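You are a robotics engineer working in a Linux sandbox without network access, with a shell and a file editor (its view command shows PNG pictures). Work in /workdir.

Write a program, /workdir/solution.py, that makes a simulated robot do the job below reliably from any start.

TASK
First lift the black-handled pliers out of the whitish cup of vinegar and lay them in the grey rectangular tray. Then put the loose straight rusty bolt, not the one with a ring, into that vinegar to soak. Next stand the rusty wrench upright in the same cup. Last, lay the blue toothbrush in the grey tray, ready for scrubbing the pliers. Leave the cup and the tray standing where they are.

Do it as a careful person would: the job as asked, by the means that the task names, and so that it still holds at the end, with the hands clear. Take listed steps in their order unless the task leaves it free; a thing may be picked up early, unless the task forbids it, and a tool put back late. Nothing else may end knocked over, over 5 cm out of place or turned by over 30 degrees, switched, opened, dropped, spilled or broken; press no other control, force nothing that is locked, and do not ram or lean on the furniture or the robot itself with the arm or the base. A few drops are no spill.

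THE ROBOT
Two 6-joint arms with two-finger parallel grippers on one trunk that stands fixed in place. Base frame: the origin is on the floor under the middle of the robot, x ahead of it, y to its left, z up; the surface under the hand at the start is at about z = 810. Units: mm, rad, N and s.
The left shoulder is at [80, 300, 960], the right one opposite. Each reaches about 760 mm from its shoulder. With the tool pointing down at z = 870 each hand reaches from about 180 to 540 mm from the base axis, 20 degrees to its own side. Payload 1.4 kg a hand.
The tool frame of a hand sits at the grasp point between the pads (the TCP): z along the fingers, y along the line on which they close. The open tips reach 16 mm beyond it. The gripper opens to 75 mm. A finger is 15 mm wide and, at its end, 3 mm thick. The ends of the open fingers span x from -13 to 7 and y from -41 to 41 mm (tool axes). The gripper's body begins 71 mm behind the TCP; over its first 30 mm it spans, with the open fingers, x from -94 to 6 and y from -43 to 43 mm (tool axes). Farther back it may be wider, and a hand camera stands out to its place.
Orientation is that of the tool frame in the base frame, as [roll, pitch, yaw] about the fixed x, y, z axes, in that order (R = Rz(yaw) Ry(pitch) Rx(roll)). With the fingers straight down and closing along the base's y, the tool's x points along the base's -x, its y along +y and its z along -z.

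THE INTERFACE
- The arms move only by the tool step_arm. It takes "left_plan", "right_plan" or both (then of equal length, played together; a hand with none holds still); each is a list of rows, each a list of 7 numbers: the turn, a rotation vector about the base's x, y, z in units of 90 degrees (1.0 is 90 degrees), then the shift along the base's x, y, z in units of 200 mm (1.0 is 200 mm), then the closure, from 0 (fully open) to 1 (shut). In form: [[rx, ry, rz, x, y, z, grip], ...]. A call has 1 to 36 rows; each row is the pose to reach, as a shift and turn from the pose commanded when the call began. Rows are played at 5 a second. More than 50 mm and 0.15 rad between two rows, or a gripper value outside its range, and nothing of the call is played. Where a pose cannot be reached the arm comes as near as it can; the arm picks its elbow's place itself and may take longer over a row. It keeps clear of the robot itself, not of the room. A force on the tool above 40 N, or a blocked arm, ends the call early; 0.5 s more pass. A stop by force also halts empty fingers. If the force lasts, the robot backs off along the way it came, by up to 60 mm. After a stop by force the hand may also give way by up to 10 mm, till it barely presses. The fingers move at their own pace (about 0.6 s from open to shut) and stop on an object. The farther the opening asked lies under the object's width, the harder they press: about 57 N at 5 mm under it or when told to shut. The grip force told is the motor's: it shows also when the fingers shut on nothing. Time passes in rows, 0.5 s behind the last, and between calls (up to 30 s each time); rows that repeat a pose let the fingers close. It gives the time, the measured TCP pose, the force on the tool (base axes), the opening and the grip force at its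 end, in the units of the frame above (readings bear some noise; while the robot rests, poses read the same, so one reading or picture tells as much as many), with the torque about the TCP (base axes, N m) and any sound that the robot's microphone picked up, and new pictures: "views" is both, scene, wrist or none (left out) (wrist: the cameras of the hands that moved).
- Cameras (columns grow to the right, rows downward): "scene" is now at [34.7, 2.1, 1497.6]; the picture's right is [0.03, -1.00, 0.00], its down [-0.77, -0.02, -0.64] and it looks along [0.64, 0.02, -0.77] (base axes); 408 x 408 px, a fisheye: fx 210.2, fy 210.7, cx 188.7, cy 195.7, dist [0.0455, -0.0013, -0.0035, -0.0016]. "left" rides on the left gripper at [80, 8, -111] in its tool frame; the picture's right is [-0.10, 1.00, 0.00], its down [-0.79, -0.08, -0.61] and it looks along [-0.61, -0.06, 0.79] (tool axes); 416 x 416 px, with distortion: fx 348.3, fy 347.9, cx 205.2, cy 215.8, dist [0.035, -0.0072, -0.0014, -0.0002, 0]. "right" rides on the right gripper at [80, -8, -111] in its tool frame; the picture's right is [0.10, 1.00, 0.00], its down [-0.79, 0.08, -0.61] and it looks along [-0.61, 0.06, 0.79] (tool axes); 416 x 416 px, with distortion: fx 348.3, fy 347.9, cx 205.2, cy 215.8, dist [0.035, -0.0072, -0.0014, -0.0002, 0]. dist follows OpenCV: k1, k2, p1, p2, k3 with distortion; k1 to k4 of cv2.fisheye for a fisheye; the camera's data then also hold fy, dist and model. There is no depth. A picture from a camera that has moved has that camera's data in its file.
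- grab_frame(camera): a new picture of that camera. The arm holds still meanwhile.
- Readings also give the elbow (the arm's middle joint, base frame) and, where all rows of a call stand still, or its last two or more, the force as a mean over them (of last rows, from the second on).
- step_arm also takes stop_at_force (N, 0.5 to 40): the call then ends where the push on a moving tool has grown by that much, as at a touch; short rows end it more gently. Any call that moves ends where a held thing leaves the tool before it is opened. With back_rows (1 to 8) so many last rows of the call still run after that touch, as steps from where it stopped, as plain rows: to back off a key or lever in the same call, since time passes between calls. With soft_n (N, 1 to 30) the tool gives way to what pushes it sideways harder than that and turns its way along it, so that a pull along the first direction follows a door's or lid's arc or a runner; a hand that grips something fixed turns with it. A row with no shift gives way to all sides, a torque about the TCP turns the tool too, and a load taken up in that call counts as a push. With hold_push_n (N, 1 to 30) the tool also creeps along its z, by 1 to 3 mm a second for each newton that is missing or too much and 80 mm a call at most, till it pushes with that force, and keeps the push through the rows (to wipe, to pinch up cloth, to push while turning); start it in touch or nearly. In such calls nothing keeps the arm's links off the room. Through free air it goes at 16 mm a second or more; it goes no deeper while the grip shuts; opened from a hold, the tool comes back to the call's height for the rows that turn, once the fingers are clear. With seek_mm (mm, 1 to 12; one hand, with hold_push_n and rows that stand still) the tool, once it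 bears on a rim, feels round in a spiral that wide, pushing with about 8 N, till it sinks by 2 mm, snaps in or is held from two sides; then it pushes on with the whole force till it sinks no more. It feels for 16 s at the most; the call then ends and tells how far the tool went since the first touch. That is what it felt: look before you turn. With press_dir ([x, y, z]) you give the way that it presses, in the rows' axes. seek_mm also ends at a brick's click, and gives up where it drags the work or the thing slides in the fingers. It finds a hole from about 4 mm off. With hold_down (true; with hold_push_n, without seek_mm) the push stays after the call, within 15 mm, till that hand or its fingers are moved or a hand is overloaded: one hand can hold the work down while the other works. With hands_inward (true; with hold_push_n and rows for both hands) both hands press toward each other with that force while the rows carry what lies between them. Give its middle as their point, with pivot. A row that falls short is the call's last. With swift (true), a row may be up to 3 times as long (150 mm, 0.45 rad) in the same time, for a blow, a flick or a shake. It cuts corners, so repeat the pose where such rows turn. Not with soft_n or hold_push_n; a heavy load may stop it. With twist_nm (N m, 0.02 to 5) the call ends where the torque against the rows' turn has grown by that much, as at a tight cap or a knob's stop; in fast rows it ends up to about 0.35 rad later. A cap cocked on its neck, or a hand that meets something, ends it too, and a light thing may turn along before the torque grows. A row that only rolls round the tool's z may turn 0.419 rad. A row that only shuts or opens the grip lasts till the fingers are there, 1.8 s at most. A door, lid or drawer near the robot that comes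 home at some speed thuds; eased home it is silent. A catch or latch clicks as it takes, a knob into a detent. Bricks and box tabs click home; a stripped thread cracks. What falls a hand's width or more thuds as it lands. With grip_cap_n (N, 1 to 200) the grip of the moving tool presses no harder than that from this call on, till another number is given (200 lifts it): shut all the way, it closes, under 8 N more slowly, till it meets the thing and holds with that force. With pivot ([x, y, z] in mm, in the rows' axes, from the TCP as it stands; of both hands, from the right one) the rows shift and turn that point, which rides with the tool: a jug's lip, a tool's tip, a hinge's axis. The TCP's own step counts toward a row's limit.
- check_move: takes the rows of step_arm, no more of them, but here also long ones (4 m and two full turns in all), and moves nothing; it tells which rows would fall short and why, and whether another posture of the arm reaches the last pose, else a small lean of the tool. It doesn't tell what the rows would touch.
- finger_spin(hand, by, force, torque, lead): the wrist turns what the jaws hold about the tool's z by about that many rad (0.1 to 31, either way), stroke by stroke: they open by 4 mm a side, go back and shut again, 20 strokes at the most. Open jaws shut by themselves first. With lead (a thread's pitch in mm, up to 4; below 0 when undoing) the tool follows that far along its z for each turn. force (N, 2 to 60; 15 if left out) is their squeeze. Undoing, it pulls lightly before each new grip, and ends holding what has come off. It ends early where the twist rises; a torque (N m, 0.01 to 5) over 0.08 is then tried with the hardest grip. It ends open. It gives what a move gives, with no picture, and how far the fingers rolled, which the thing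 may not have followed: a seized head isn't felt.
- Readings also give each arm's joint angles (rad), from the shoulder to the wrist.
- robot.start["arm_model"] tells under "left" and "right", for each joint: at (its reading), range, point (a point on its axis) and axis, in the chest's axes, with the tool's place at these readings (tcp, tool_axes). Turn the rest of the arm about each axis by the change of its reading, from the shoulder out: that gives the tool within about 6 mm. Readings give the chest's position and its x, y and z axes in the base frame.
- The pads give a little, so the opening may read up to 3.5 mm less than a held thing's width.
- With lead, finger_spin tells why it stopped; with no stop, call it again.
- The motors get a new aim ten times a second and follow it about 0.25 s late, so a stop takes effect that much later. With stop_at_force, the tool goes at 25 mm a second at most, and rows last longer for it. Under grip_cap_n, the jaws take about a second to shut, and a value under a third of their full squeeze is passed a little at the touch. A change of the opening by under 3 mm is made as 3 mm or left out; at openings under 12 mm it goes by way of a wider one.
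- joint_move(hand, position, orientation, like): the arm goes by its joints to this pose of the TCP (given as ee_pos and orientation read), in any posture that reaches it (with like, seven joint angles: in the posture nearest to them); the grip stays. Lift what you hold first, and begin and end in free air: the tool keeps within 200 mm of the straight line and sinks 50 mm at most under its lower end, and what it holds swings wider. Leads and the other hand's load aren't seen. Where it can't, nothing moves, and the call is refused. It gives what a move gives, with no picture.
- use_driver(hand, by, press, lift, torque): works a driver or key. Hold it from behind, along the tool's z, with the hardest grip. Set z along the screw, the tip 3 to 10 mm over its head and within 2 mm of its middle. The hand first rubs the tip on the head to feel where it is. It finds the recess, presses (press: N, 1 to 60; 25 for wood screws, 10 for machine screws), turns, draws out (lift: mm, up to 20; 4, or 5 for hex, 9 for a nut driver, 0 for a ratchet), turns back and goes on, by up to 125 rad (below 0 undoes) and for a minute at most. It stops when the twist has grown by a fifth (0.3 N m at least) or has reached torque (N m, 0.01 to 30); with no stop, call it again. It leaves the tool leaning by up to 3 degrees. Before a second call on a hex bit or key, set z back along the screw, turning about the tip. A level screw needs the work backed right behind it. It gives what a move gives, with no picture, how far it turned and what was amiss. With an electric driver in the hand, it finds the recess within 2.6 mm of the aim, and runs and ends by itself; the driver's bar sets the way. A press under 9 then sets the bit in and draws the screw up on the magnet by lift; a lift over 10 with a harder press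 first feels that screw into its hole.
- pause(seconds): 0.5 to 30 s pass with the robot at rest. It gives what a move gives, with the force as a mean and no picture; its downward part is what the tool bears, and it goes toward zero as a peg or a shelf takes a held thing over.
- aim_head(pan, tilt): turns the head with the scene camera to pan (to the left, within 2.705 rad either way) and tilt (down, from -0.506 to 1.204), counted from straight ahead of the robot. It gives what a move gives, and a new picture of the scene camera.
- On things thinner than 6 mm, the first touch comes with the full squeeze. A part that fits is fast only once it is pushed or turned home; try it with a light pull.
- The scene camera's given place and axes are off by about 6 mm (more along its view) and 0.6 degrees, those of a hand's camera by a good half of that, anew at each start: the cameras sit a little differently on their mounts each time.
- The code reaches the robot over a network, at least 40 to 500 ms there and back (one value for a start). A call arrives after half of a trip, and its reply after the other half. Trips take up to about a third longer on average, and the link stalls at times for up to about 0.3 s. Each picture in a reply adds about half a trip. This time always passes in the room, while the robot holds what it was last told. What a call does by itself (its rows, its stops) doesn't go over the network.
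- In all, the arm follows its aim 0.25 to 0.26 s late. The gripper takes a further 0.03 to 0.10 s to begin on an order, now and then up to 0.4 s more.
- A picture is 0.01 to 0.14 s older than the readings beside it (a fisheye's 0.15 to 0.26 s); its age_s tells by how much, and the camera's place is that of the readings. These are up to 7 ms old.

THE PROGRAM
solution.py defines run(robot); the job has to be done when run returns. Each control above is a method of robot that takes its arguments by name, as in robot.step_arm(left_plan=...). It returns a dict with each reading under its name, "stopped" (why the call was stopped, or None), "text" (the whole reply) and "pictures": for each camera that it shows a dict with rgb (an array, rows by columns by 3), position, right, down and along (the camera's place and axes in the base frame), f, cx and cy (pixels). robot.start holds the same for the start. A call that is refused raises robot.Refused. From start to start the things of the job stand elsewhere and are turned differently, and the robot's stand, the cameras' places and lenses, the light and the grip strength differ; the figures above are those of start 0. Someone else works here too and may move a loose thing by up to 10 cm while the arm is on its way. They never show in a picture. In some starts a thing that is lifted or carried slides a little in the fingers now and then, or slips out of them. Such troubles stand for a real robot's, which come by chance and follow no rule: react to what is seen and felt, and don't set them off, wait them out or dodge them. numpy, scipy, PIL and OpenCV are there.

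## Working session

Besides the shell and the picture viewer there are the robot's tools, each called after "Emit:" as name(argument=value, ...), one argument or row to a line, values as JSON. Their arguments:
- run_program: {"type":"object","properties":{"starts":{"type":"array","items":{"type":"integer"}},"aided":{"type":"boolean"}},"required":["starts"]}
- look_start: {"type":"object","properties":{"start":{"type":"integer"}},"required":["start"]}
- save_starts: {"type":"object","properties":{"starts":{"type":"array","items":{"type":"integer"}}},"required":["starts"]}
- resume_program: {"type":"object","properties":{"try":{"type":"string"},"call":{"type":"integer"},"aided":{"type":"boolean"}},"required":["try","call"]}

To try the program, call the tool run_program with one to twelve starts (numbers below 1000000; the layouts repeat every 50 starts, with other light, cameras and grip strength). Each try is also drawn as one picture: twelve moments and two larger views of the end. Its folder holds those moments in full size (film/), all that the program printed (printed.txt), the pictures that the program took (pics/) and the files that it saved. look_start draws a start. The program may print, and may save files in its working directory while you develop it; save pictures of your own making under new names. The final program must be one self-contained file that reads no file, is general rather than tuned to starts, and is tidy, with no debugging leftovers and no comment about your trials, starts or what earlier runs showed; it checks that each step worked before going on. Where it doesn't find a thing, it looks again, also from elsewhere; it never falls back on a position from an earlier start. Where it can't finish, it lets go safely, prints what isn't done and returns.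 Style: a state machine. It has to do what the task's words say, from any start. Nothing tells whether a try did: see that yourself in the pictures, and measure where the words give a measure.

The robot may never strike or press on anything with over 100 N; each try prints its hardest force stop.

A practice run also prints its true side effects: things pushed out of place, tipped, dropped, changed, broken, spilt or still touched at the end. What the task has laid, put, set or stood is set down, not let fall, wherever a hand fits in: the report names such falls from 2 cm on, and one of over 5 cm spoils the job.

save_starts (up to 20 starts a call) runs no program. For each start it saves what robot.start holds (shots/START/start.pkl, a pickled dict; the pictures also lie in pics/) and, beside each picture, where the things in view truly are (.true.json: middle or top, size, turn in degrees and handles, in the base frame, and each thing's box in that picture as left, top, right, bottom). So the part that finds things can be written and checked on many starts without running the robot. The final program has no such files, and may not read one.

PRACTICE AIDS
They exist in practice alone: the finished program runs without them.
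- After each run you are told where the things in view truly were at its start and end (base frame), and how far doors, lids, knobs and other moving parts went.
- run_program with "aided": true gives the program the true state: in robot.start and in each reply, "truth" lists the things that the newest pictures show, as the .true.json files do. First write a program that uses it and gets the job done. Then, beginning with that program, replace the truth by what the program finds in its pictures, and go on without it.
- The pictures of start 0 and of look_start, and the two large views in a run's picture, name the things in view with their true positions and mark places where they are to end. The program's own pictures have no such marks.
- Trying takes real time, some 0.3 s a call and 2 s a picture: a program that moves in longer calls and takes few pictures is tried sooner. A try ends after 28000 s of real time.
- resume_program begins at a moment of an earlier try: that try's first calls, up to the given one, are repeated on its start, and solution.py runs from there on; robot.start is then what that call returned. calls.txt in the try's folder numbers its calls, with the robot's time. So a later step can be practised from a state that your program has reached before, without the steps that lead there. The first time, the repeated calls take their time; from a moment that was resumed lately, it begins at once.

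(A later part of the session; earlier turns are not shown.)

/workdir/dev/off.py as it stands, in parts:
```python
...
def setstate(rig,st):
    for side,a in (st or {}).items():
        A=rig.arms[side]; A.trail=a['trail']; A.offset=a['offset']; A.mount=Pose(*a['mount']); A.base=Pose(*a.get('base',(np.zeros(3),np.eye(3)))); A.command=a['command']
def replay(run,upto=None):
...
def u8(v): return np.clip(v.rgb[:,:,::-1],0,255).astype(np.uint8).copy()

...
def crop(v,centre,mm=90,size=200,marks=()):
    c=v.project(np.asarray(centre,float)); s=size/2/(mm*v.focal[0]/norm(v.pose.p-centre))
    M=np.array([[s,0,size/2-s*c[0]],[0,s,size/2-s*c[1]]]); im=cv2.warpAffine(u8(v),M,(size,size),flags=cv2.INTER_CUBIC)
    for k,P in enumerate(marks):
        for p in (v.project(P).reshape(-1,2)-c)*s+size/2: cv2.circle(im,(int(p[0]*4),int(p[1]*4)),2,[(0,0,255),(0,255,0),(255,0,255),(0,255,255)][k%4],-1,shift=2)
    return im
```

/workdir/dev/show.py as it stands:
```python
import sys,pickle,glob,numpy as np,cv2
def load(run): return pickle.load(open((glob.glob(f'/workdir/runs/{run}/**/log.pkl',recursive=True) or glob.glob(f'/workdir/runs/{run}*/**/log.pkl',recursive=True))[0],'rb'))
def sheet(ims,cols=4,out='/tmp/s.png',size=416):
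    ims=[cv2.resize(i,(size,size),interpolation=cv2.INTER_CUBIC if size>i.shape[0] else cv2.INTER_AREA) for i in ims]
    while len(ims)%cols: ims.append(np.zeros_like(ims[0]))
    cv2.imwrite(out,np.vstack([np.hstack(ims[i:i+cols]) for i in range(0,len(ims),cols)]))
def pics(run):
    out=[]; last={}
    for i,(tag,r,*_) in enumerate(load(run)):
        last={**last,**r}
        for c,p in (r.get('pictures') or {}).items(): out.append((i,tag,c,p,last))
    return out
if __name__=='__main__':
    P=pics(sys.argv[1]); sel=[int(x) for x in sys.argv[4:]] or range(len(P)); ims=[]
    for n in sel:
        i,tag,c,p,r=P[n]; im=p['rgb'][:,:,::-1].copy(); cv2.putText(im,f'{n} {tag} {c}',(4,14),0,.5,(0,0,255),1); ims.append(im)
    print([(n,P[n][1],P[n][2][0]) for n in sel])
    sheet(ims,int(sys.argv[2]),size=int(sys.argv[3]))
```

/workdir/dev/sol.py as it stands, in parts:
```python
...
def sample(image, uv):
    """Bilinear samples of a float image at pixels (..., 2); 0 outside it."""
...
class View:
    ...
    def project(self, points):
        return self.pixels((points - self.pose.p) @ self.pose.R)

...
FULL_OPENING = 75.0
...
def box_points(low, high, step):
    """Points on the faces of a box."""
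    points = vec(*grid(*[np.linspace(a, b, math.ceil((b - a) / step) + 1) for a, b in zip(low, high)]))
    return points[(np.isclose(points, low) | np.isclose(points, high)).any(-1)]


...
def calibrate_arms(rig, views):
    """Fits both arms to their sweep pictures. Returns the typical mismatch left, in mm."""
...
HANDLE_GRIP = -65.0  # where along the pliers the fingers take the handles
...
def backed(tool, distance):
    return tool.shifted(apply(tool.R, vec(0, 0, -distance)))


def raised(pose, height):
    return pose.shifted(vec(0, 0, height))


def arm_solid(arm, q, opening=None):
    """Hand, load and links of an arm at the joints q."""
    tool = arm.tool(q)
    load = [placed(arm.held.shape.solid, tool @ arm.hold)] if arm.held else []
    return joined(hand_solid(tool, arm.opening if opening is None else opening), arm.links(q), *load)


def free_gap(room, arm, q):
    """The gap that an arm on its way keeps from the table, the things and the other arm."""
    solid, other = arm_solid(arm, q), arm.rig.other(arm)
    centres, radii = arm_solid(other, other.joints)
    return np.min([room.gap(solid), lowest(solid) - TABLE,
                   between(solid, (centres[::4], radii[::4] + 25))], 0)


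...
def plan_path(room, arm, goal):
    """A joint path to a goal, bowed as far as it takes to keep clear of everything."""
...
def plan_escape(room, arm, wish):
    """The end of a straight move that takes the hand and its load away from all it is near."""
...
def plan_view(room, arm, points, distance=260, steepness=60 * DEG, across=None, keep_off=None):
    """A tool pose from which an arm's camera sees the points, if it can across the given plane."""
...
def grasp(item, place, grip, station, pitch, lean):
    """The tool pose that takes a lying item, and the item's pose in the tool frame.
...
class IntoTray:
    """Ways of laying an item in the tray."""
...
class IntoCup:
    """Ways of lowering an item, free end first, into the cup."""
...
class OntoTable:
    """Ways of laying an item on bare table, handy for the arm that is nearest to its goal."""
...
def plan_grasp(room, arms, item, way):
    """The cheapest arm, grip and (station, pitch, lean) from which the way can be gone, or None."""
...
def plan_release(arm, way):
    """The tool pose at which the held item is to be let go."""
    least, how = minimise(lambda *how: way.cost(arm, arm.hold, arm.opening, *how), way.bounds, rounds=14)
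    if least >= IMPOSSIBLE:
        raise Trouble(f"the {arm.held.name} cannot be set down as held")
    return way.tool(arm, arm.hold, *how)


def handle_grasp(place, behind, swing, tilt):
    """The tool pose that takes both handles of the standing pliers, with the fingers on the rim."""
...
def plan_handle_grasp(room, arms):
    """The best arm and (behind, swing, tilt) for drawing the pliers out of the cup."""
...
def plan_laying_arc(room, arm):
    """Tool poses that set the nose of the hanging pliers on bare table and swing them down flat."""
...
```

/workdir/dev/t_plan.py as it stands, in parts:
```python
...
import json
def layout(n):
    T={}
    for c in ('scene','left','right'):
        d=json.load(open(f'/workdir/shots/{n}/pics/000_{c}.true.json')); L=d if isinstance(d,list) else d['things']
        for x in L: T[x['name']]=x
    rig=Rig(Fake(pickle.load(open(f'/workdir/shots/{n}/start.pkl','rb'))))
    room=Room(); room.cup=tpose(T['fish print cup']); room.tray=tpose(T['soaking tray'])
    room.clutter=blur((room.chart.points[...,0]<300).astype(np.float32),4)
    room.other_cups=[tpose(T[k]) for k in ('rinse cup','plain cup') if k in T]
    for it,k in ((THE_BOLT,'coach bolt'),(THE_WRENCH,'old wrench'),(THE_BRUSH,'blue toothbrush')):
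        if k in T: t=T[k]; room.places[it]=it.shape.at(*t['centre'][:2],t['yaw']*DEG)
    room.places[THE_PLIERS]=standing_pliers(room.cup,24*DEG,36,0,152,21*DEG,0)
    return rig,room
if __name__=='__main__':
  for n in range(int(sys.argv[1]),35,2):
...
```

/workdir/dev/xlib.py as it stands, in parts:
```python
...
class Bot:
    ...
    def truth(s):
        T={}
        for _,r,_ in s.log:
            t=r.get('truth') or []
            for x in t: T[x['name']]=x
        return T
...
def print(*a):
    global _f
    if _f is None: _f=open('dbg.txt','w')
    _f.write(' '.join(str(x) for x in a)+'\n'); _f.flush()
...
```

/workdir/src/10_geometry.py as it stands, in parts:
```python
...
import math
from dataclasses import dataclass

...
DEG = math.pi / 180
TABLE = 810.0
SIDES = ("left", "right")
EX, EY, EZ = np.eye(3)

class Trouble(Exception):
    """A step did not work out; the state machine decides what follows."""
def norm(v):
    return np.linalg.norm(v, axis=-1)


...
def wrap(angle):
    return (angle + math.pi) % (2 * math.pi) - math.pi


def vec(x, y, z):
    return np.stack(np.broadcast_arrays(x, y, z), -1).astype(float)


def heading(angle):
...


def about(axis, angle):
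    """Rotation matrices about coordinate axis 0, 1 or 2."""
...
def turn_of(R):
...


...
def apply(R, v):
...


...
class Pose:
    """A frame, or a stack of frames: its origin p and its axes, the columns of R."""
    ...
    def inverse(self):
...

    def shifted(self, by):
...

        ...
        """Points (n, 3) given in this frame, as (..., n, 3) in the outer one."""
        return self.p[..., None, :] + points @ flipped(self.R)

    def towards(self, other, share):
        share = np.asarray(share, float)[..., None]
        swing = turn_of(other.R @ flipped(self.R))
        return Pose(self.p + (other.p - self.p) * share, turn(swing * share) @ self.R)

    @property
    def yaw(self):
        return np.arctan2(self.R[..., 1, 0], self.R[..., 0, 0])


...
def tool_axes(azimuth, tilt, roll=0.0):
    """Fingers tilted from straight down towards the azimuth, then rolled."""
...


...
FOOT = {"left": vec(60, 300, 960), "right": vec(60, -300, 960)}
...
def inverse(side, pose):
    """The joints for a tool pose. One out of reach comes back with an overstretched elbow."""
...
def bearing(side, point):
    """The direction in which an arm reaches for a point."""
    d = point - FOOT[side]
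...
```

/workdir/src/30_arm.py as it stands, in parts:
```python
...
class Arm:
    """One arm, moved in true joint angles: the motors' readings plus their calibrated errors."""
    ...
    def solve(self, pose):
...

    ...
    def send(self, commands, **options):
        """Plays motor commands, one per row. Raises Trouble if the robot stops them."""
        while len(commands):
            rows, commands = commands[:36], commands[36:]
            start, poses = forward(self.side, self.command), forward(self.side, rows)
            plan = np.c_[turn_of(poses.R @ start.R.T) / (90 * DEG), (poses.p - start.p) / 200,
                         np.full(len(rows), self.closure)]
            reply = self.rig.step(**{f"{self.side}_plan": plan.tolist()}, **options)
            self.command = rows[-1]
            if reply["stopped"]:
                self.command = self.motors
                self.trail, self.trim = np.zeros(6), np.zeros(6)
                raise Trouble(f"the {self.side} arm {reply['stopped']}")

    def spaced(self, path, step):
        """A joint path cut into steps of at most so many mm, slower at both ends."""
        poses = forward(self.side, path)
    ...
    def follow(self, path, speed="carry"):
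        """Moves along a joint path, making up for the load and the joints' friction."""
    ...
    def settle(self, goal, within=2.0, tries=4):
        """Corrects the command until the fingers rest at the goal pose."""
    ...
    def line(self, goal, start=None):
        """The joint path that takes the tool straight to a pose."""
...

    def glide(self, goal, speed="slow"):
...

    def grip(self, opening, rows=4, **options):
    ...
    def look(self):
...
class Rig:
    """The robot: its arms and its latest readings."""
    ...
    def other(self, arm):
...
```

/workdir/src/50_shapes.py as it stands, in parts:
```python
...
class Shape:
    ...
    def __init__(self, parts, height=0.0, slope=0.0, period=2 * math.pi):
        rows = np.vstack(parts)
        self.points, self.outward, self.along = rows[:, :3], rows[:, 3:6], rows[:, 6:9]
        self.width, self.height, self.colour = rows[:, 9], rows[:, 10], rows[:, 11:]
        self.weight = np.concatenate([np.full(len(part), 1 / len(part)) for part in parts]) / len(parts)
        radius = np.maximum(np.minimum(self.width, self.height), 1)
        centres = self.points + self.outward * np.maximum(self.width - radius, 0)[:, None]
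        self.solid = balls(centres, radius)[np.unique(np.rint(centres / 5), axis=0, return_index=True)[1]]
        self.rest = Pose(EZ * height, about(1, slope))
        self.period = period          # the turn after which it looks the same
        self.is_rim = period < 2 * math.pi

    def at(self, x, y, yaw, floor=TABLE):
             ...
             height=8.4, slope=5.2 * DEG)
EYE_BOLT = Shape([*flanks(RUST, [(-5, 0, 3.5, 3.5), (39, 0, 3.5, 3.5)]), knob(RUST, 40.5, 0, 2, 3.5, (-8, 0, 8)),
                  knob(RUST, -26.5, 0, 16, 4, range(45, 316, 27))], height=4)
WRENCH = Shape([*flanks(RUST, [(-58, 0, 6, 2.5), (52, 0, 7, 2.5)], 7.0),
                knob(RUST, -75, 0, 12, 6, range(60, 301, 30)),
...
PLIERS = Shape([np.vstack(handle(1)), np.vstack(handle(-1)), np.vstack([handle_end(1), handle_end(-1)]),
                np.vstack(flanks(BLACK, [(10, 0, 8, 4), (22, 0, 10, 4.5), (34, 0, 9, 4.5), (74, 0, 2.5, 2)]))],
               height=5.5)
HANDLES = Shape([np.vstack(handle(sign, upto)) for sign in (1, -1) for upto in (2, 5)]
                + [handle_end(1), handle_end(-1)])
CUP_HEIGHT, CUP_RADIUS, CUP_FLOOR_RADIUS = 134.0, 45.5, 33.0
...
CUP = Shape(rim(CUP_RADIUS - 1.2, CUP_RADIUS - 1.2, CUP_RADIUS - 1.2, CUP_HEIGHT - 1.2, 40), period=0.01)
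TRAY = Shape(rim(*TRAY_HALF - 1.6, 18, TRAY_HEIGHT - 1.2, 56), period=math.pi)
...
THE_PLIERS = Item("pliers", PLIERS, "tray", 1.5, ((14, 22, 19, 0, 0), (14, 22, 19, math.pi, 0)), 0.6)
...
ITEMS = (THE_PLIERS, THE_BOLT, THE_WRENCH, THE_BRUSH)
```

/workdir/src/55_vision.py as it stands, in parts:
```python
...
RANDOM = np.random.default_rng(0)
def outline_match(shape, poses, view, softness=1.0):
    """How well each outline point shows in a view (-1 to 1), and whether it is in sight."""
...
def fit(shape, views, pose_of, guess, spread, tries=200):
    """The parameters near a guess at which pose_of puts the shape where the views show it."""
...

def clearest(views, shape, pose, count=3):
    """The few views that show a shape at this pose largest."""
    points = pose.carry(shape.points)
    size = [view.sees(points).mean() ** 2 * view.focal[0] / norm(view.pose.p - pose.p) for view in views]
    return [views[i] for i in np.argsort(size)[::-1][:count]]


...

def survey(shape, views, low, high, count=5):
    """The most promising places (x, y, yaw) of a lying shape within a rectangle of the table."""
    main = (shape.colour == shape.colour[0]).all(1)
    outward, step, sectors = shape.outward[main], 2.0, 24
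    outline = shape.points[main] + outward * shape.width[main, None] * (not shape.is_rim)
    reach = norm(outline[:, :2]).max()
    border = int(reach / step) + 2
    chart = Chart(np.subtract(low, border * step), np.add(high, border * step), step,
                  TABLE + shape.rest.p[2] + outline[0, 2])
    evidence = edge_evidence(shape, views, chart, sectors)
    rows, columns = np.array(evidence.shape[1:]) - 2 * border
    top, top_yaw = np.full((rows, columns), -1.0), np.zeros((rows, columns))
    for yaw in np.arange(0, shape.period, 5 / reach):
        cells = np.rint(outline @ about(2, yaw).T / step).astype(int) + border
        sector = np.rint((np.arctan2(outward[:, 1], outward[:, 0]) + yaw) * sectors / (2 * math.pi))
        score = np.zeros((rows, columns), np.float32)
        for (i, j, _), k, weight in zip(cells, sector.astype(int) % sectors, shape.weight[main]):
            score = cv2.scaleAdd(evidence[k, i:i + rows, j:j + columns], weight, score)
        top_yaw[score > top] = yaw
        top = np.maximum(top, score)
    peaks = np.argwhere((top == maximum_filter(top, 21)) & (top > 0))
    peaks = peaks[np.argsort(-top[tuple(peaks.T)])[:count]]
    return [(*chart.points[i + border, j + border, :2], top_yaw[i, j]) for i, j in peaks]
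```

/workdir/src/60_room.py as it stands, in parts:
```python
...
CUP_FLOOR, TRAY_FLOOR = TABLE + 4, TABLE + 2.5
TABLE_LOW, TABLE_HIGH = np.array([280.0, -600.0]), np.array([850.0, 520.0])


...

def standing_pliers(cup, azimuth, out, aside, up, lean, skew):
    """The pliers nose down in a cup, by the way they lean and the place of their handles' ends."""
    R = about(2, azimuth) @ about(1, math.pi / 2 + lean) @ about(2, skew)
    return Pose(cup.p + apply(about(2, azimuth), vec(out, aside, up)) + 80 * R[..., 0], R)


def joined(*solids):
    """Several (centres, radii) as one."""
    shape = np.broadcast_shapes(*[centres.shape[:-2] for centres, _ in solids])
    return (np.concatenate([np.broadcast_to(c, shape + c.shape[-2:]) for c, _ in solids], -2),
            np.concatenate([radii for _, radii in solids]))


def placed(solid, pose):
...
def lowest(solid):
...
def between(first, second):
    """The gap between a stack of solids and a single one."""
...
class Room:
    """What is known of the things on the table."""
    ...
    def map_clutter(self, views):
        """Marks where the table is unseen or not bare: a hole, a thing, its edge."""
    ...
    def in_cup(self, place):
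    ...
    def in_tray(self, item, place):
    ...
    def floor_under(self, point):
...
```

```bash
cd /workdir && python3 - <<'EOF'
p='/workdir/src/55_vision.py'; s=open(p).read()
s=s.replace('''def clearest(views''','''def credit(shape, pose, view):
    """The match of that part of a shape which a view shows; 0 if it shows too little."""
    matches, seen = outline_match(shape, pose, view)
    share = seen @ shape.weight
    return (matches * seen) @ shape.weight / max(share, 0.4)


def clearest(views''')
s+='''def find_lying(shape, views, low=TABLE_LOW, high=TABLE_HIGH):
    """Where a shape may lie within a rectangle of the table: (match, pose), the best first."""
    middle = shape.points[(shape.colour == shape.colour[0]).all(1), 0]
    middle = (middle.min() + middle.max()) / 2
    found = []
    for x, y, yaw in survey(shape, views, low, high):
        near = clearest(views, shape, shape.at(x, y, yaw), 5 if shape.is_rim else 3)
        guesses = [(x, y, yaw)]
        if not shape.is_rim:
            guesses.append((x + 2 * middle * math.cos(yaw), y + 2 * middle * math.sin(yaw), yaw + math.pi))
        fits = [fit(shape, near, shape.at, guess, (6, 6, 8 / shape.reach), 60) for guess in guesses]
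        best, score = max(fits, key=lambda result: result[1])
        found.append((score, shape.at(*best)))
    return sorted(found, key=lambda result: -result[0])


def find_again(shape, place, view, within=12.0):
    """A lying shape's pose near a known place, and its credit in the view."""
    floor = place.p[2] - shape.rest.p[2]

    def pose_of(x, y, yaw):
        return shape.at(x, y, yaw, floor)

    pose = pose_of(*fit(shape, [view], pose_of, (*place.p[:2], place.yaw), (within, within, within / shape.reach))[0])
    return credit(shape, pose, view), pose


def find_handles(cup, views):
    """The match and the pose of pliers that stand in a cup."""
    def pose_of(azimuth, out, aside, up, lean, skew):
        R = about(2, azimuth) @ about(1, math.pi / 2 + lean) @ about(2, skew)
        return Pose(cup.p + apply(about(2, azimuth), vec(out, aside, up)) + 80 * R[..., 0], R)

    fits = [fit(HANDLES, views, pose_of, (azimuth, 34, 0, 152, 0.37, 0), (0.3, 5, 12, 2, 0.05, 0.08), 30)
            for azimuth in np.arange(12) * math.pi / 6]
    best, score = fit(HANDLES, views, pose_of, max(fits, key=lambda result: result[1])[0], (0.1, 4, 4, 3, 0.06, 0.06))
    return score, pose_of(*best)


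def find_held(shape, tool, hold, view):
    """The credit and the pose in the tool frame of a held shape, which may have slid or pivoted."""
    pad = Pose(vec(0, 0, 10), np.eye(3))

    def slipped(x, y, z, pitch, yaw):
        return pad @ Pose(np.zeros(3), about(1, pitch) @ about(2, yaw)) @ pad.inverse().shifted(vec(x, y, z)) @ hold

    fits = [fit(shape, [view], lambda *how: tool @ slipped(*how), (0, 0, 0, pitch, 0), (18, 2, 7, 0.2, 0.02), 120)
            for pitch in (0, -0.35, 0.35, -0.7, 0.7)]
    seen = slipped(*max(fits, key=lambda result: result[1] - 0.1 * abs(result[0][3]))[0])
    return credit(shape, tool @ seen, view), seen


'''
s=s.replace("def survey(shape, views, low, high, count=5):","def survey(shape, views, low, high, count=6):")
open(p,'w').write(s)

p='/workdir/src/60_room.py'; s=open(p).read()
a=s.index('def standing_pliers'); b=s.index('def joined')
s=s[:a]+s[b:]
s=s.replace('''TABLE_LOW, TABLE_HIGH = np.array([280.0, -600.0]), np.array([850.0, 520.0])
''','')
open(p,'w').write(s)
p='/workdir/src/10_geometry.py'; s=open(p).read()
s=s.replace('''TABLE = 810.0
''','''TABLE = 810.0
TABLE_LOW, TABLE_HIGH = np.array([280.0, -600.0]), np.array([850.0, 560.0])   # the part within reach
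''')
open(p,'w').write(s)
p='/workdir/src/50_shapes.py'; s=open(p).read()
s=s.replace('''        self.rest = Pose(EZ''','''        self.reach = norm(self.points[:, :2]).max()
        self.rest = Pose(EZ''')
a=s.index('EYE_BOLT ='); b=s.index('WRENCH = Shape')
s=s[:a]+s[b:]
open(p,'w').write(s)
p='/workdir/src/30_arm.py'; s=open(p).read()
s=s.replace('''                raise Trouble(f"the {self.side} arm {reply['stopped']}")
''','''                raise Trouble(f"the {self.side} arm {reply['stopped']}")
            if self.held and self.is_empty:
                raise Trouble(f"the {self.held.name} slipped out")
''')
s=s.replace('''    @property
    def squeeze(self):
        return self.rig.reply[f"{self.side}_grasp_force"]
''','''    @property
    def is_empty(self):
        return self.opening < 2.5
''')
open(p,'w').write(s)
p='/workdir/dev/t_plan.py'; s=open(p).read()
s=s.replace("def layout(n):","""def standing_pliers(cup, azimuth, out, aside, up, lean, skew):
    R = about(2, azimuth) @ about(1, math.pi / 2 + lean) @ about(2, skew)
    return Pose(cup.p + apply(about(2, azimuth), vec(out, aside, up)) + 80 * R[..., 0], R)
def layout(n):""")
open(p,'w').write(s)
EOF
cat > src/80_job.py <<'EOF'
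# ----------------------------------------------------------------- the job

class State(Enum):
    """The states of the job. Each is handled by the method of its name, which returns the next."""
    SWEEP = auto()      # both hands take pictures of the whole table
    SURVEY = auto()     # find cup, tray and items in them
    CHOOSE = auto()     # decide what the current item needs next
    DRAW = auto()       # lift the pliers out of the cup by their handles
    LAY = auto()        # lay them flat, to be taken anew at the joint
    PICK = auto()       # take a lying item
    CARRY = auto()      # bring it over the place where it is to go
    INSPECT = auto()    # see how it sits in the fingers, and where that place is now
    LOWER = auto()      # set it down
    RELEASE = auto()    # let go and withdraw
    SEEK = auto()       # see where the item is now
    RECOVER = auto()    # get clear after trouble
    GIVE_UP = auto()    # let go safely
    FINISH = auto()     # park the hands


# Tool poses of the sweep: x, y towards the arm's own side, z, and tilt and roll in degrees.
SWEEP = ((340, 360, 900, 5, -10), (400, 470, 1020, 15, -10), (400, 260, 1020, 15, 10), (420, 170, 1030, 25, 80),
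         (600, 160, 1040, 62, 105), (470, 50, 1030, 30, 0), (400, 100, 1030, 25, -80), (290, 60, 1020, 15, 5))
PARKED = (250, 520, 1020, 15, 0)
MOST_SETBACKS, MOST_PICKS = 8, 6   # per item


def own_side_pose(side, x, y, z, tilt, roll):
    sign = 1 if side == "left" else -1
    point = vec(x, sign * y, z)
    return Pose(point, tool_axes(bearing(side, point), tilt * DEG, sign * roll * DEG))


def change(shape, before, after):
    """How far a shape moves at most between two poses."""
    return norm(after.carry(shape.points) - before.carry(shape.points)).max()


class Job:
    def __init__(self, robot):
        self.rig, self.room = Rig(robot), Room()
        self.arms = list(self.rig.arms.values())
        self.to_do = list(ITEMS)
        self.setbacks = self.picks = self.sweeps = self.inspections = 0
        self.calibrated = False
        self.views = []
        self.arm = self.way = self.target = None   # who carries the item, how, and to which tool pose
        self.set_down = False                      # whether the item was last let go at its goal

    @property
    def item(self):
        return self.to_do[0]

    def run(self):
        state = State.SWEEP
        while state:
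            try:
                state = getattr(self, state.name.lower())()
            except Trouble as trouble:
                print(f"{state.name.lower()}: {trouble}")
                state = {State.GIVE_UP: State.FINISH, State.FINISH: None}.get(state, State.RECOVER)
        for item in self.to_do:
            print(f"Not done: the {item.name} into the {item.goal}.")
        if not self.to_do:
            print("All done.")

    # Moves that several states use.

    def travel(self, arm, pose):
        arm.follow(plan_path(self.room, arm, arm.solve(pose)), "carry" if arm.held else "fast")

    def withdraw(self, arm, wish=35):
        if free_gap(self.room, arm, arm.joints) < 0.7 * wish:
            arm.glide(plan_escape(self.room, arm, wish))

    def park(self, arm):
        pose = own_side_pose(arm.side, *PARKED)
        if norm(arm.pose.p - pose.p) > 30:
            self.withdraw(arm)
            self.travel(arm, pose)

    def observe(self, arm, points, **wishes):
        self.travel(arm, plan_view(self.room, arm, points, **wishes))
        return arm.look()

    def close_on(self, width):
        """Shuts the fingers on the item and checks that they hold something of its width."""
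        arm = self.arm
        arm.grip(0, rows=6)
        if abs(arm.opening - width + 1.5) > 0.15 * width + 3:
            raise Trouble(f"the fingers closed to {arm.opening:.0f} mm on the {self.item.name}")
        arm.held, self.set_down = self.item, False
        del self.room.places[self.item]

    def let_go(self, arm, opening):
        """Opens the fingers; the item is then expected where it was held."""
        if arm.held:
            self.room.places[arm.held] = arm.pose @ arm.hold
        arm.held, arm.trim = None, np.zeros(6)
        arm.grip(opening)

    # The states.

    def sweep(self):
        for arm in self.arms:
            self.withdraw(arm, 130 if not self.calibrated else 35)
            self.park(arm)
        self.views = []
        for arm in self.arms:
            for station in SWEEP:
                variation = RANDOM.uniform(-1, 1, 5) * (20, 30, 0, 4, 10) * (self.sweeps > 0)
                self.travel(arm, own_side_pose(arm.side, *station + variation))
                self.views.append(arm.look())
            self.park(arm)
        self.sweeps += 1
        if not self.calibrated:
            if calibrate_arms(self.rig, self.views) > 2.5:
                raise Trouble("the pictures of the table do not agree")
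            self.calibrated = True
        return State.SURVEY

    def survey(self):
        room, views = self.room, self.views
        cups = [cup for score, cup in find_lying(CUP, views) if score > 0.42]
        if not room.cup:
            handles = [find_handles(cup, clearest(views, CUP, cup, 6))[0] for cup in cups]
            if max(handles, default=0) < 0.55:
                raise Trouble("no cup with pliers in it was found")
            room.cup = cups[np.argmax(handles)]
        room.other_cups = [cup for cup in cups if norm(cup.p - room.cup.p) > 80]
        for score, tray in find_lying(TRAY, views)[:1]:
            room.tray = tray if score > 0.42 else room.tray
        if not room.tray:
            raise Trouble("the tray was not found")
        room.map_clutter(views)
        for item in self.to_do:
            room.places.pop(item, None)
            self.spot(item, views)
        if self.item not in room.places:
            raise Trouble(f"the {self.item.name} was not found")
        return State.CHOOSE

    def spot(self, item, views, low=TABLE_LOW, high=TABLE_HIGH):
        """Notes an item's place if the views show it, in the cup or lying in the rectangle."""
        room = self.room
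        if item is THE_PLIERS:
            score, place = find_handles(room.cup, clearest(views, CUP, room.cup, 6))
            if score > 0.55:
                room.places[item] = place
                return True
        for score, place in find_lying(item.shape, views, low, high)[:1]:
            if score > item.sure:
                room.places[item] = raised(place, room.floor_under(place.p) - TABLE)
                return True
        return False

    def choose(self):
        if not self.to_do:
            return State.FINISH
        room, item = self.room, self.item
        if item not in room.places:
            return State.SWEEP
        place = room.places[item]
        if room.in_cup(place) if item.goal == "cup" else self.set_down and room.in_tray(item, place):
            print(f"The {item.name}: in the {item.goal}.")
            self.to_do.pop(0)
            self.setbacks = self.picks = 0
            self.set_down = False
            return State.CHOOSE
        self.picks += 1
        if self.picks > MOST_PICKS:
            return State.GIVE_UP
        return State.DRAW if room.in_cup(place) else State.PICK

    def draw(self):
        room = self.room
        self.arm, how = plan_handle_grasp(room, self.arms)
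        arm, helper = self.arm, self.rig.other(self.arm)
        self.park(helper)
        arm.grip(FULL_OPENING)
        tool = handle_grasp(room.places[THE_PLIERS], *how)
        self.travel(arm, raised(backed(tool, 30), 50))
        points = np.vstack([room.cup.carry(CUP.points), room.places[THE_PLIERS].carry(HANDLES.points)])
        side_view = self.observe(helper, points, distance=330, steepness=35 * DEG, across=tool.R[:, 1],
                                 keep_off=arm_solid(arm, arm.solve(tool)))
        score, room.places[THE_PLIERS] = find_handles(room.cup, [side_view, arm.look()])
        if score < 0.5:
            raise Trouble("the pliers' handles are not where they were")
        tool = handle_grasp(room.places[THE_PLIERS], *how)
        arm.glide(raised(tool, 32))
        arm.settle(raised(tool, 32))
        arm.glide(tool)
        arm.settle(tool, within=3, tries=2)
        helper.look(); arm.look()
        arm.hold = arm.pose.inverse() @ room.places[THE_PLIERS]
        arm.hold = arm.hold.shifted(-EY * (arm.hold.p + HANDLE_GRIP * arm.hold.R[:, 0]))
        self.close_on(62)
        helper.look()
        for _ in range(4):
            if lowest(placed(PLIERS.solid, arm.pose @ arm.hold)) > TABLE + CUP_HEIGHT + 15:
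                helper.look()
                self.park(helper)
                return State.LAY
            arm.glide(plan_escape(room, arm, 45))
        raise Trouble("the pliers do not come clear of the cup")

    def lay(self):
        arm = self.arm
        arc = plan_laying_arc(self.room, arm)
        self.travel(arm, raised(arc[0], 45))
        arm.settle(raised(arc[0], 45), within=6)
        arm.follow(np.vstack([arm.line(arc[0]), arm.solve(arc)]), "slow")
        arm.settle(arc[-1], within=4, tries=2)
        arm.look()
        self.let_go(arm, FULL_OPENING)
        arm.glide(backed(arm.pose, 60))
        return State.SEEK

    def pick(self):
        room, item = self.room, self.item
        self.way = IntoTray(room, item) if item.goal == "tray" else IntoCup(room, item)
        plan = plan_grasp(room, self.arms, item, self.way)
        if not plan:
            self.way = OntoTable(room, item)
            plan = plan_grasp(room, self.arms, item, self.way)
        if not plan:
            raise Trouble(f"no hand can take the {item.name}")
        self.arm, grip, how = plan
        arm, width = self.arm, grip[2]
        self.park(self.rig.other(arm))
        self.withdraw(arm)
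        arm.grip(FULL_OPENING)
        self.travel(arm, backed(grasp(item, room.places[item], grip, *how)[0], 75))
        score, place = find_again(item.shape, room.places[item], arm.look())
        if score < item.sure - 0.1:
            return State.SEEK
        room.places[item] = place
        tool, arm.hold = grasp(item, place, grip, *how)
        arm.grip(width + 22)
        arm.glide(backed(tool, 20))
        arm.settle(backed(tool, 20), within=1.5)
        arm.glide(raised(tool, -5))
        arm.look()
        self.close_on(width)
        arm.look()
        arm.glide(raised(tool, 50))
        self.inspections = 0
        return State.CARRY

    def carry(self):
        arm = self.arm
        self.target = plan_release(arm, self.way)
        entry = self.way.entry(self.target, arm.hold)
        helper = self.rig.other(arm)
        if min(free_gap(self.room, arm, arm.solve(pose)) for pose in (entry, self.target)) < 100:
            if between(arm_solid(arm, arm.solve(entry)), arm_solid(helper, helper.joints)) < 30:
                self.park(helper)
        self.travel(arm, entry)
        arm.settle(entry, within=3)
        return State.INSPECT

    def inspect(self):
        room, arm, item = self.room, self.arm, self.item
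        helper = self.rig.other(arm)
        vessel, shape = (room.cup, CUP) if item.goal == "cup" else (room.tray, TRAY)
        points = (arm.pose @ arm.hold).carry(item.shape.points)
        if not isinstance(self.way, OntoTable):
            points = np.vstack([points, vessel.carry(shape.points[::3])])
        if not self.inspections:
            helper.grip(FULL_OPENING)
            self.observe(helper, points, distance=340, steepness=35 * DEG, across=arm.pose.R[:, 1],
                         keep_off=arm_solid(arm, arm.solve(self.target)))
        view = helper.look()
        self.inspections += 1
        score, hold = find_held(item.shape, arm.pose, arm.hold, view)
        find_again(shape, vessel, view)
        moved = change(item.shape, arm.hold, hold)
        if score < 0.3:
            raise Trouble(f"the {item.name} cannot be seen in the fingers")
        if moved > 3 + 2 * self.inspections:
            arm.hold = hold
            return State.CARRY
        return State.LOWER

    def lower(self):
        arm = self.arm
        arm.glide(self.target)
        arm.settle(self.target, within=3, tries=2)
        self.rig.other(arm).look()
        if arm.pose.p[2] - self.target.p[2] > 12:
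            raise Trouble(f"the {self.item.name} does not go all the way down")
        return State.RELEASE

    def release(self):
        arm = self.arm
        self.let_go(arm, arm.opening + (22 if self.item.goal == "cup" else 12))
        self.set_down = not isinstance(self.way, OntoTable)
        self.rig.other(arm).look()
        arm.glide(plan_escape(self.room, arm, 40))
        arm.grip(FULL_OPENING)
        self.rig.other(arm).look()
        return State.SEEK

    def seek(self):
        room, item = self.room, self.item
        expected = room.places[item]
        views = []
        if item.goal == "cup" and room.in_cup(expected):
            for arm in self.arms:
                self.park(self.rig.other(arm))
                self.observe(arm, room.cup.carry(box_points((-40, -40, 0), (40, 40, 170), 60)))
            return State.CHOOSE
        centre = vec(*expected.p[:2], TABLE)
        arms = sorted(self.arms, key=lambda arm: norm(FOOT[arm.side] - centre))
        for arm, radius in zip(arms * 2, (90, 170, 170)):
            self.park(self.rig.other(arm))
            self.withdraw(arm)
            arm.grip(FULL_OPENING)
            points = centre + radius * heading(np.arange(12) * math.pi / 6)
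            views.append(self.observe(arm, points, distance=150 + 1.5 * radius))
            if self.spot(item, views, centre[:2] - radius, centre[:2] + radius):
                return State.CHOOSE
        return State.SWEEP

    def recover(self):
        self.setbacks += 1
        if self.setbacks > MOST_SETBACKS:
            return State.GIVE_UP
        arm = self.arm
        if arm and arm.held and not arm.is_empty:
            self.withdraw(arm)
            self.park(self.rig.other(arm))
            if arm.opening > 45:
                return State.LAY
            self.way, self.inspections = OntoTable(self.room, self.item), 0
            return State.CARRY
        if arm:
            self.let_go(arm, max(arm.opening + 12, 30))
            self.withdraw(arm)
            self.arm = None
        return State.SEEK if self.item in self.room.places else State.SWEEP

    def give_up(self):
        return State.FINISH

    def finish(self):
        for arm in self.arms:
            self.park(arm)
        return None


def run(robot):
    Job(robot).run()
EOF
sed -i 's/^from dataclasses import dataclass/from dataclasses import dataclass\nfrom enum import Enum, auto/' src/10_geometry.py
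cat > dev/harness.py <<'EOF'

# ---- dev harness
import pickle as _pk, time as _time, traceback as _tb
class _Spy:
    def __init__(s,r): s._r=r; s.start=r.start; s.Refused=r.Refused; s.log=[('start',r.start,{},None)]; s.truth={}; s.tag=''; s._t(r.start); s.fits=[]; s.pics=0
    def _t(s,res):
        for x in res.get('truth') or []: s.truth[x['name']]=x
    def __getattr__(s,n):
        f=getattr(s._r,n)
        def g(**k):
            res=f(**k); s.log.append((s.tag or n,res,k,_state())); s._t(res)
            if res.get('stopped'): dbg('   STOP',len(s.log)-1,res['stopped'])
            return res
        return g
_JOB=[]
def _P(p): return None if p is None else (np.array(p.p),np.array(p.R))
def _state():
    if not _JOB: return None
    j=_JOB[0]
    st={s:dict(trail=a.trail.copy(),offset=a.offset,mount=_P(a.mount),base=_P(a.base),command=a.command,held=a.held and a.held.name,hold=_P(a.hold)) for s,a in j.rig.arms.items()}
    st['room']=dict(cup=_P(j.room.cup),tray=_P(j.room.tray),places={i.name:_P(p) for i,p in j.room.places.items()},others=[_P(c) for c in j.room.other_cups],target=_P(j.target))
    return st
_dbgf=None
def dbg(*a):
    global _dbgf
    if _dbgf is None: _dbgf=open('dbg.txt','w')
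    _dbgf.write(' '.join(str(x) for x in a)+'\n'); _dbgf.flush()
np.set_printoptions(precision=1,suppress=True,linewidth=170)
def _wrap_state(name):
    f=getattr(Job,name)
    def g(self):
        _JOB[:]=[self]; SPY.tag=name; t=_time.process_time(); n=len(SPY.log)
        dbg(name.upper(),self.to_do[0].name if self.to_do else '','call',n,'pic',SPY.pics,'t=%.0f'%self.rig.reply['clock'])
        try: return f(self)
        except Trouble as e: dbg('   TROUBLE',e); raise
        except Exception: dbg(_tb.format_exc()); raise
        finally:
            if _time.process_time()-t>8: dbg('   cpu %.0f'%(_time.process_time()-t))
    setattr(Job,name,g)
for _s in State: _wrap_state(_s.name.lower())
_look=Arm.look
def _look2(self):
    v=_look(self); v.n=len(SPY.log)-1; SPY.pics+=1; return v
Arm.look=_look2
_NAMES={id(globals()[k]):k for k in ('BOLT','WRENCH','BRUSH','PLIERS','HANDLES','CUP','TRAY')}
def _note(kind,shape,score,pose,views,extra=''):
    SPY.fits.append((kind,_NAMES[id(shape)],score,_P(pose),[v.n for v in views]))
    dbg('   #%d'%(len(SPY.fits)-1),kind,_NAMES[id(shape)],'%.2f'%score,pose.p,'yaw %.0f'%(pose.yaw/DEG),extra)
def _w(name,after):
    f=globals().get(name)
    if f is None: return
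    def g(*a,**k):
        r=f(*a,**k); after(r,*a,**k); return r
    globals()[name]=g
_w('find_lying',lambda r,shape,views,*a:r and _note('lying',shape,*r[0],clearest(views,shape,r[0][1]),'next %s'%[round(float(x[0]),2) for x in r[1:3]]))
_w('find_again',lambda r,shape,place,view,*a,**k:_note('again',shape,*r,[view],'moved %s %.1f'%(r[1].p-place.p,wrap(r[1].yaw-place.yaw)/DEG)))
_w('find_handles',lambda r,cup,views:_note('handles',HANDLES,*r,views[:3]))
_w('find_held',lambda r,shape,tool,hold,view:_note('held',shape,r[0],tool@r[1],[view],'slid %s pitch %.0f chg %.0f'%(r[1].p-hold.p,turn_of(r[1].R@hold.R.T)[1]/DEG,change(shape,hold,r[1]))))
_w('find_in_cup',lambda r,shape,cup,views,*a:_note('incup',shape,*r,views[:3],'tilt %.0f'%(np.arccos(abs(r[1].R[2,0]))/DEG)))
_w('calibrate_arms',lambda r,rig,views:dbg('   mismatch %.2f'%r))
_w('plan_grasp',lambda r,room,arms,item,way:dbg('   grasp',type(way).__name__,r and (r[0].side,item.grips.index(r[1]),r[2]/[1,DEG,DEG])))
_settle=Arm.settle
def _settle2(self,goal,*a,**k):
    e=self.pose.p-goal.p; n=len(SPY.log); _settle(self,goal,*a,**k); dbg('   settle',e,'->',self.pose.p-goal.p,len(SPY.log)-n)
Arm.settle=_settle2
_grip=Arm.grip
def _grip2(self,opening,*a,**k):
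    _grip(self,opening,*a,**k)
    if opening==0: dbg('   closed to',self.opening)
Arm.grip=_grip2
_run=run
def run(robot):
    global SPY
    SPY=_Spy(robot)
    try: _run(SPY)
    finally: _pk.dump(SPY.log,open('log.pkl','wb')); _pk.dump(SPY.fits,open('fits.pkl','wb'))
EOF
python3 - <<'EOF'
p='/workdir/dev/off.py'; s=open(p).read()
s=s.replace("    for side,a in (st or {}).items():\n        A=rig.arms[side];","    for side in (SIDES if st else ()):\n        a=st[side]; A=rig.arms[side];")
open(p,'w').write(s)
EOF
dev/build.sh && echo ok
```

```text
ok
```

Emit:
run_program(
  starts=[0],
  aided=true,
)

```text
start 0: the program ran to its end; ended at 508 s after 203 calls; force stops 0; side effects: none; picture: runs/012_start0/film.png
truly, at the start (base frame, mm): long-nose pliers middle [678.0, 54.0, 889.0], turned -155.0 degrees; soaking tray middle [692.0, -139.0, 832.0], turned 69.0 degrees; coach bolt middle [487.0, -144.0, 822.0], turned 37.0 degrees; fish print cup middle [667.0, 60.0, 877.0], turned -90.0 degrees; old wrench middle [457.0, 0.0, 814.0], turned 79.0 degrees; blue toothbrush middle [647.0, -404.0, 818.0], turned 46.0 degrees; eye bolt middle [707.0, 350.0, 814.0], turned -60.0 degrees; green toothbrush middle [590.0, -600.0, 818.0], turned -70.0 degrees
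truly, at the end (base frame, mm): long-nose pliers middle [714.0, -173.0, 819.0], turned -103.0 degrees; soaking tray middle [692.0, -139.0, 832.0], turned 69.0 degrees; coach bolt middle [488.0, -141.0, 821.0], turned 43.0 degrees; fish print cup middle [667.0, 60.0, 877.0], turned -90.0 degrees; old wrench middle [457.0, 0.0, 814.0], turned 79.0 degrees; blue toothbrush middle [647.0, -404.0, 818.0], turned 46.0 degrees; green toothbrush middle [590.0, -600.0, 818.0], turned -70.0 degrees
truly, parts that move: pliers handle turns from 0 (shut) to 42 (open) degrees: -0 at the start, -0 to -0 on the way, 0 at the end
The pliers: in the tray.
pick: the fingers closed to 22 mm on the bolt
pick: the fingers closed to 22 mm on the bolt
pick: the fingers closed to 22 mm on the bolt
pick: the fingers closed to 22 mm on the bolt
pick: the fingers closed to 22 mm on the bolt
pick: the fingers closed to 22 mm on the bolt
Not done: the bolt into the cup.
Not done: the wrench into the cup.
Not done: the toothbrush into the tray.
```

```bash
cd /workdir && head -75 runs/012_start0/dbg.txt; cat > dev/fits.py <<'EOF'
# fits.py RUN cols size idx...   (idx: #n fit overlay, or cN = picture at call N)
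from off import *
run=sys.argv[1]; rig,V,T=replay(run); by={v.n:v for v in V}
F=pickle.load(open(glob.glob(f'/workdir/runs/{run}/fits.pkl')[0],'rb')); ims=[]; size=int(sys.argv[3])
for a in sys.argv[4:]:
    if a[0]=='c':
        lo,*hi=[int(x) for x in a[1:].split('-')]
        for n in by:
            if lo<=n<=(hi[0] if hi else lo): im=cv2.resize(u8(by[n]),(size,size),interpolation=cv2.INTER_AREA); cv2.putText(im,f'c{n} {by[n].tag}',(3,12),0,.45,(0,0,255),1); ims.append(im)
        continue
    kind,name,score,(p,R),ns=F[int(a)]; sh=getattr(sol,name); pose=Pose(p,R); P=pose.carry(sh.points)
    for n in ns[:2]:
        im=crop(by[n],P.mean(0),norm(P-P.mean(0)).max()*1.15+25,size,[P]); cv2.putText(im,f'#{a} {name} {score:.2f}',(3,12),0,.45,(0,0,255),1); ims.append(im)
sheet(ims,int(sys.argv[2]),size=size)
EOF
```

```text
SWEEP pliers call 1 pic 0 t=0
   mismatch 0.70
   cpu 14
SURVEY pliers call 39 pic 16 t=71
   #0 lying CUP 0.68 [654.4  67.9 810. ] yaw 6 next [0.36, 0.3]
   #1 handles HANDLES 0.94 [660.1  71.7 888.1] yaw -158 
   #2 lying TRAY 0.59 [ 682.1 -129.2  810. ] yaw 69 next [0.3, 0.29]
   #3 handles HANDLES 0.94 [662.   71.8 887.3] yaw -157 
   #4 lying BOLT 0.98 [ 478.8 -135.6  818.4] yaw 38 next [0.64, 0.63]
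   #5 lying WRENCH 0.94 [446.8   5.3 814. ] yaw 80 next [0.42, 0.33]
   #6 lying BRUSH 0.86 [ 639.6 -393.1  816. ] yaw 47 next [0.83, 0.4]
   cpu 13
CHOOSE pliers call 39 pic 16 t=71
DRAW pliers call 39 pic 16 t=71
   #7 handles HANDLES 0.80 [661.   71.  888.3] yaw -156 
   settle [-0.6 -0.5  1.3] -> [-0.6 -0.5  1.3] 0
   settle [-0.1 -0.8  2.6] -> [-0.1 -0.8  2.6] 0
   closed to 62.4
LAY pliers call 53 pic 22 t=130
   settle [0.6 0.2 0. ] -> [0.6 0.2 0. ] 0
   settle [ 1.8 -0.7  4.9] -> [ 1.6 -0.5  2.7] 1
SEEK pliers call 60 pic 23 t=152
   #8 handles HANDLES 0.37 [655.3  77.1 886.5] yaw 172 
   #9 lying PLIERS 0.71 [350.3 -57.6 815.5] yaw 98 next [0.42, 0.41]
CHOOSE pliers call 64 pic 24 t=164
PICK pliers call 64 pic 24 t=164
   grasp IntoTray ('right', 0, array([18. , -1.8, -5.5]))
   #10 again PLIERS 0.70 [351.3 -53.5 815.5] yaw 96 moved [1.  4.1 0. ] -1.5
   settle [-0.9  0.3  0.3] -> [-0.9  0.3  0.3] 0
   closed to 20.1
CARRY pliers call 74 pic 27 t=181
   settle [-0.4  0.1  1.4] -> [-0.4  0.1  1.4] 0
INSPECT pliers call 76 pic 27 t=194
   #11 held PLIERS 0.68 [ 692.9 -153.8  906. ] yaw -99 slid [ 5.6 -0.3  4.2] pitch 4 chg 11
   #12 again TRAY 0.55 [ 681.5 -129.3  810. ] yaw 70 moved [-0.6 -0.1  0. ] 0.3
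CARRY pliers call 80 pic 29 t=202
   settle [-2.6  0.  -8.2] -> [-1.5 -0.4  0.4] 4
INSPECT pliers call 85 pic 29 t=208
   #13 held PLIERS 0.69 [ 686.2 -162.1  906.9] yaw -99 slid [-0.1  0.1  0.4] pitch 0 chg 1
   #14 again TRAY 0.57 [ 680.9 -129.3  810. ] yaw 69 moved [-1.2 -0.1  0. ] -0.1
LOWER pliers call 86 pic 30 t=208
   settle [0.8 0.4 3. ] -> [ 1.1  0.4 -0.8] 1
RELEASE pliers call 89 pic 31 t=212
SEEK pliers call 94 pic 33 t=220
   #15 handles HANDLES 0.37 [656.7  71.9 888.1] yaw 171 
   #16 lying PLIERS 0.52 [726.4 -73.4 815.5] yaw 64 next [0.51, 0.36]
   #17 handles HANDLES 0.32 [638.7  47.8 887.5] yaw 139 
   #18 lying PLIERS 0.59 [ 689.5 -162.8  815.5] yaw -103 next [0.38, 0.34]
   #19 handles HANDLES 0.35 [667.4  89.9 880.1] yaw -97 
   #20 lying PLIERS 0.61 [ 691.5 -163.   815.5] yaw -106 next [0.46, 0.32]
CHOOSE pliers call 106 pic 36 t=252
CHOOSE bolt call 106 pic 36 t=252
PICK bolt call 106 pic 36 t=252
   grasp IntoCup ('left', 0, array([-24. , -10.1, -24.1]))
   #21 again BOLT 0.90 [ 479.5 -135.8  818.4] yaw 38 moved [ 0.6 -0.2  0. ] -0.0
   settle [-0.2 -1.5  2.8] -> [ 0.6 -0.6 -0.1] 1
   closed to 21.9
   TROUBLE the fingers closed to 22 mm on the bolt
RECOVER bolt call 116 pic 38 t=276
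SEEK bolt call 118 pic 38 t=282
   #22 lying BOLT 0.93 [ 479.5 -135.9  818.4] yaw 39 next [0.4, 0.39]
CHOOSE bolt call 122 pic 39 t=295
PICK bolt call 122 pic 39 t=295
   grasp IntoCup ('left', 0, array([-24.6, -13.3, -25.7]))
   #23 again BOLT 0.90 [ 480.  -135.3  818.4] yaw 39 moved [0.5 0.6 0. ] 0.1
   settle [ 1.3 -1.2  1.7] -> [ 0.4  0.5 -0.1] 1
   closed to 22.2
   TROUBLE the fingers closed to 22 mm on the bolt
RECOVER bolt call 132 pic 41 t=319
SEEK bolt call 134 pic 41 t=324
   #24 lying BOLT 0.92 [ 480.2 -136.6  818.4] yaw 39 next [0.65, 0.44]
CHOOSE bolt call 138 pic 42 t=337
PICK bolt call 138 pic 42 t=337
   grasp IntoCup ('left', 0, array([-24.9,  -9.6, -25.6]))
   #25 again BOLT 0.90 [ 481.3 -135.8  818.4] yaw 40 moved [1.1 0.8 0. ] 0.5
```

```bash
cd /workdir/dev && OMP_NUM_THREADS=1 python3 fits.py 012_start0 5 260 7 c46-52 9 10 11 12 16 18 21 c111-115
```

```text
(no output)
```

View /tmp/s.png

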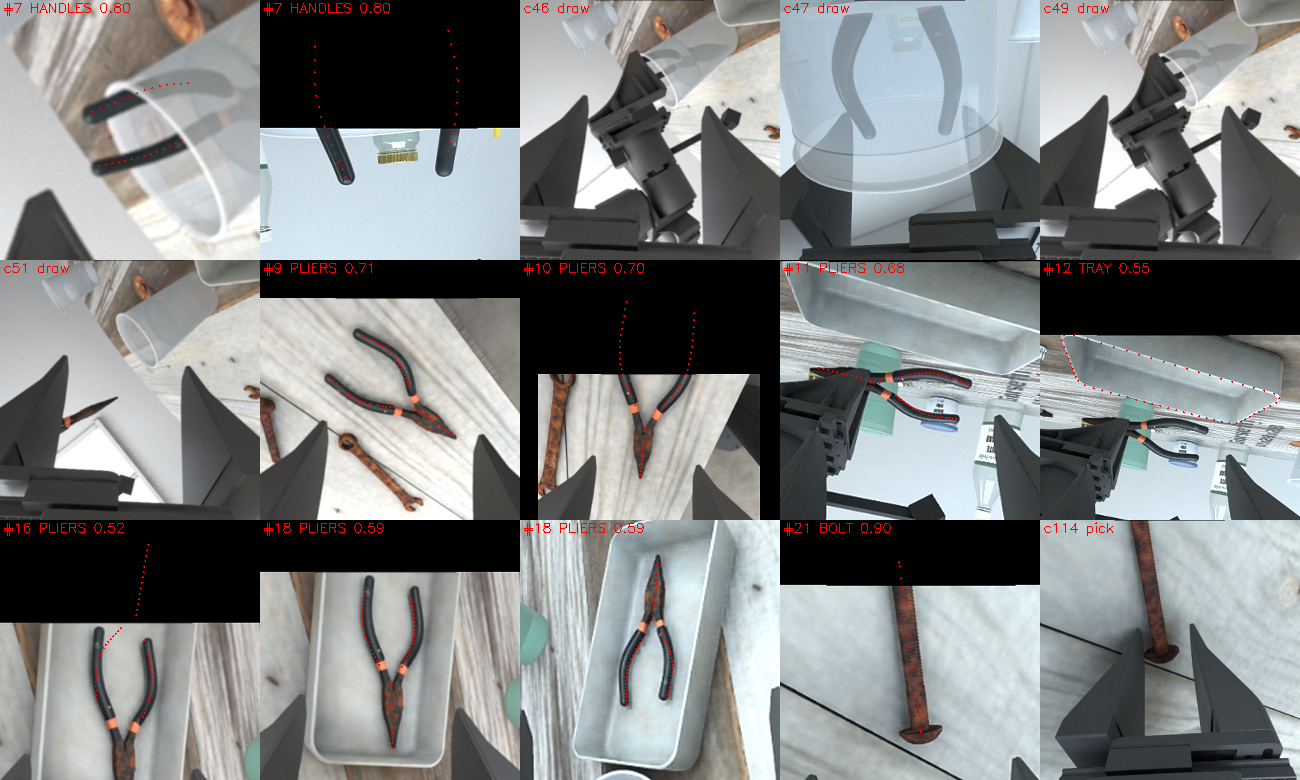

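```bash
cd /workdir/dev && cat > rect.py <<'EOF'
from off import *
def rect(v,pose,sh,half=(95,42),s=6):
    x,y=np.meshgrid(np.arange(-half[0],half[0],1/s),np.arange(-half[1],half[1],1/s))
    P=pose.carry(vec(x,y,0).reshape(-1,3)).reshape(x.shape+(3,))
    im=np.clip(sample(v.rgb,v.project(P))[:,:,::-1],0,255).astype(np.uint8).copy()
    for g in range(-90,91,10):
        if abs(g)<half[0]: cv2.line(im,((g+half[0])*s,0),((g+half[0])*s,im.shape[0]),(0,200,0) if g%50==0 else (200,200,0),1); cv2.putText(im,str(g),((g+half[0])*s+2,10),0,.35,(0,0,255),1)
        if abs(g)<half[1]: cv2.line(im,(0,(g+half[1])*s),(im.shape[1],(g+half[1])*s),(0,200,0) if g==0 else (200,200,0),1)
    for p in sh.points+sh.outward*sh.width[:,None]: cv2.circle(im,(int((p[0]+half[0])*s),int((p[1]+half[1])*s)),2,(0,0,255),-1)
    return im
if __name__=='__main__':
    run=sys.argv[1]; rig,V,T=replay(run); by={v.n:v for v in V}; F=pickle.load(open(f'/workdir/runs/{run}/fits.pkl','rb')); ims=[]
    for a in sys.argv[2:]:
        kind,name,score,(p,R),ns=F[int(a)]; sh=getattr(sol,name)
        ims.append(rect(by[ns[0]],Pose(p,R),sh,(100,40 if name=='PLIERS' else 20)))
    cv2.imwrite('/tmp/s.png',np.vstack(ims))
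EOF
OMP_NUM_THREADS=1 python3 rect.py 012_start0 9 22 5 6
```

```text
(no output)
```

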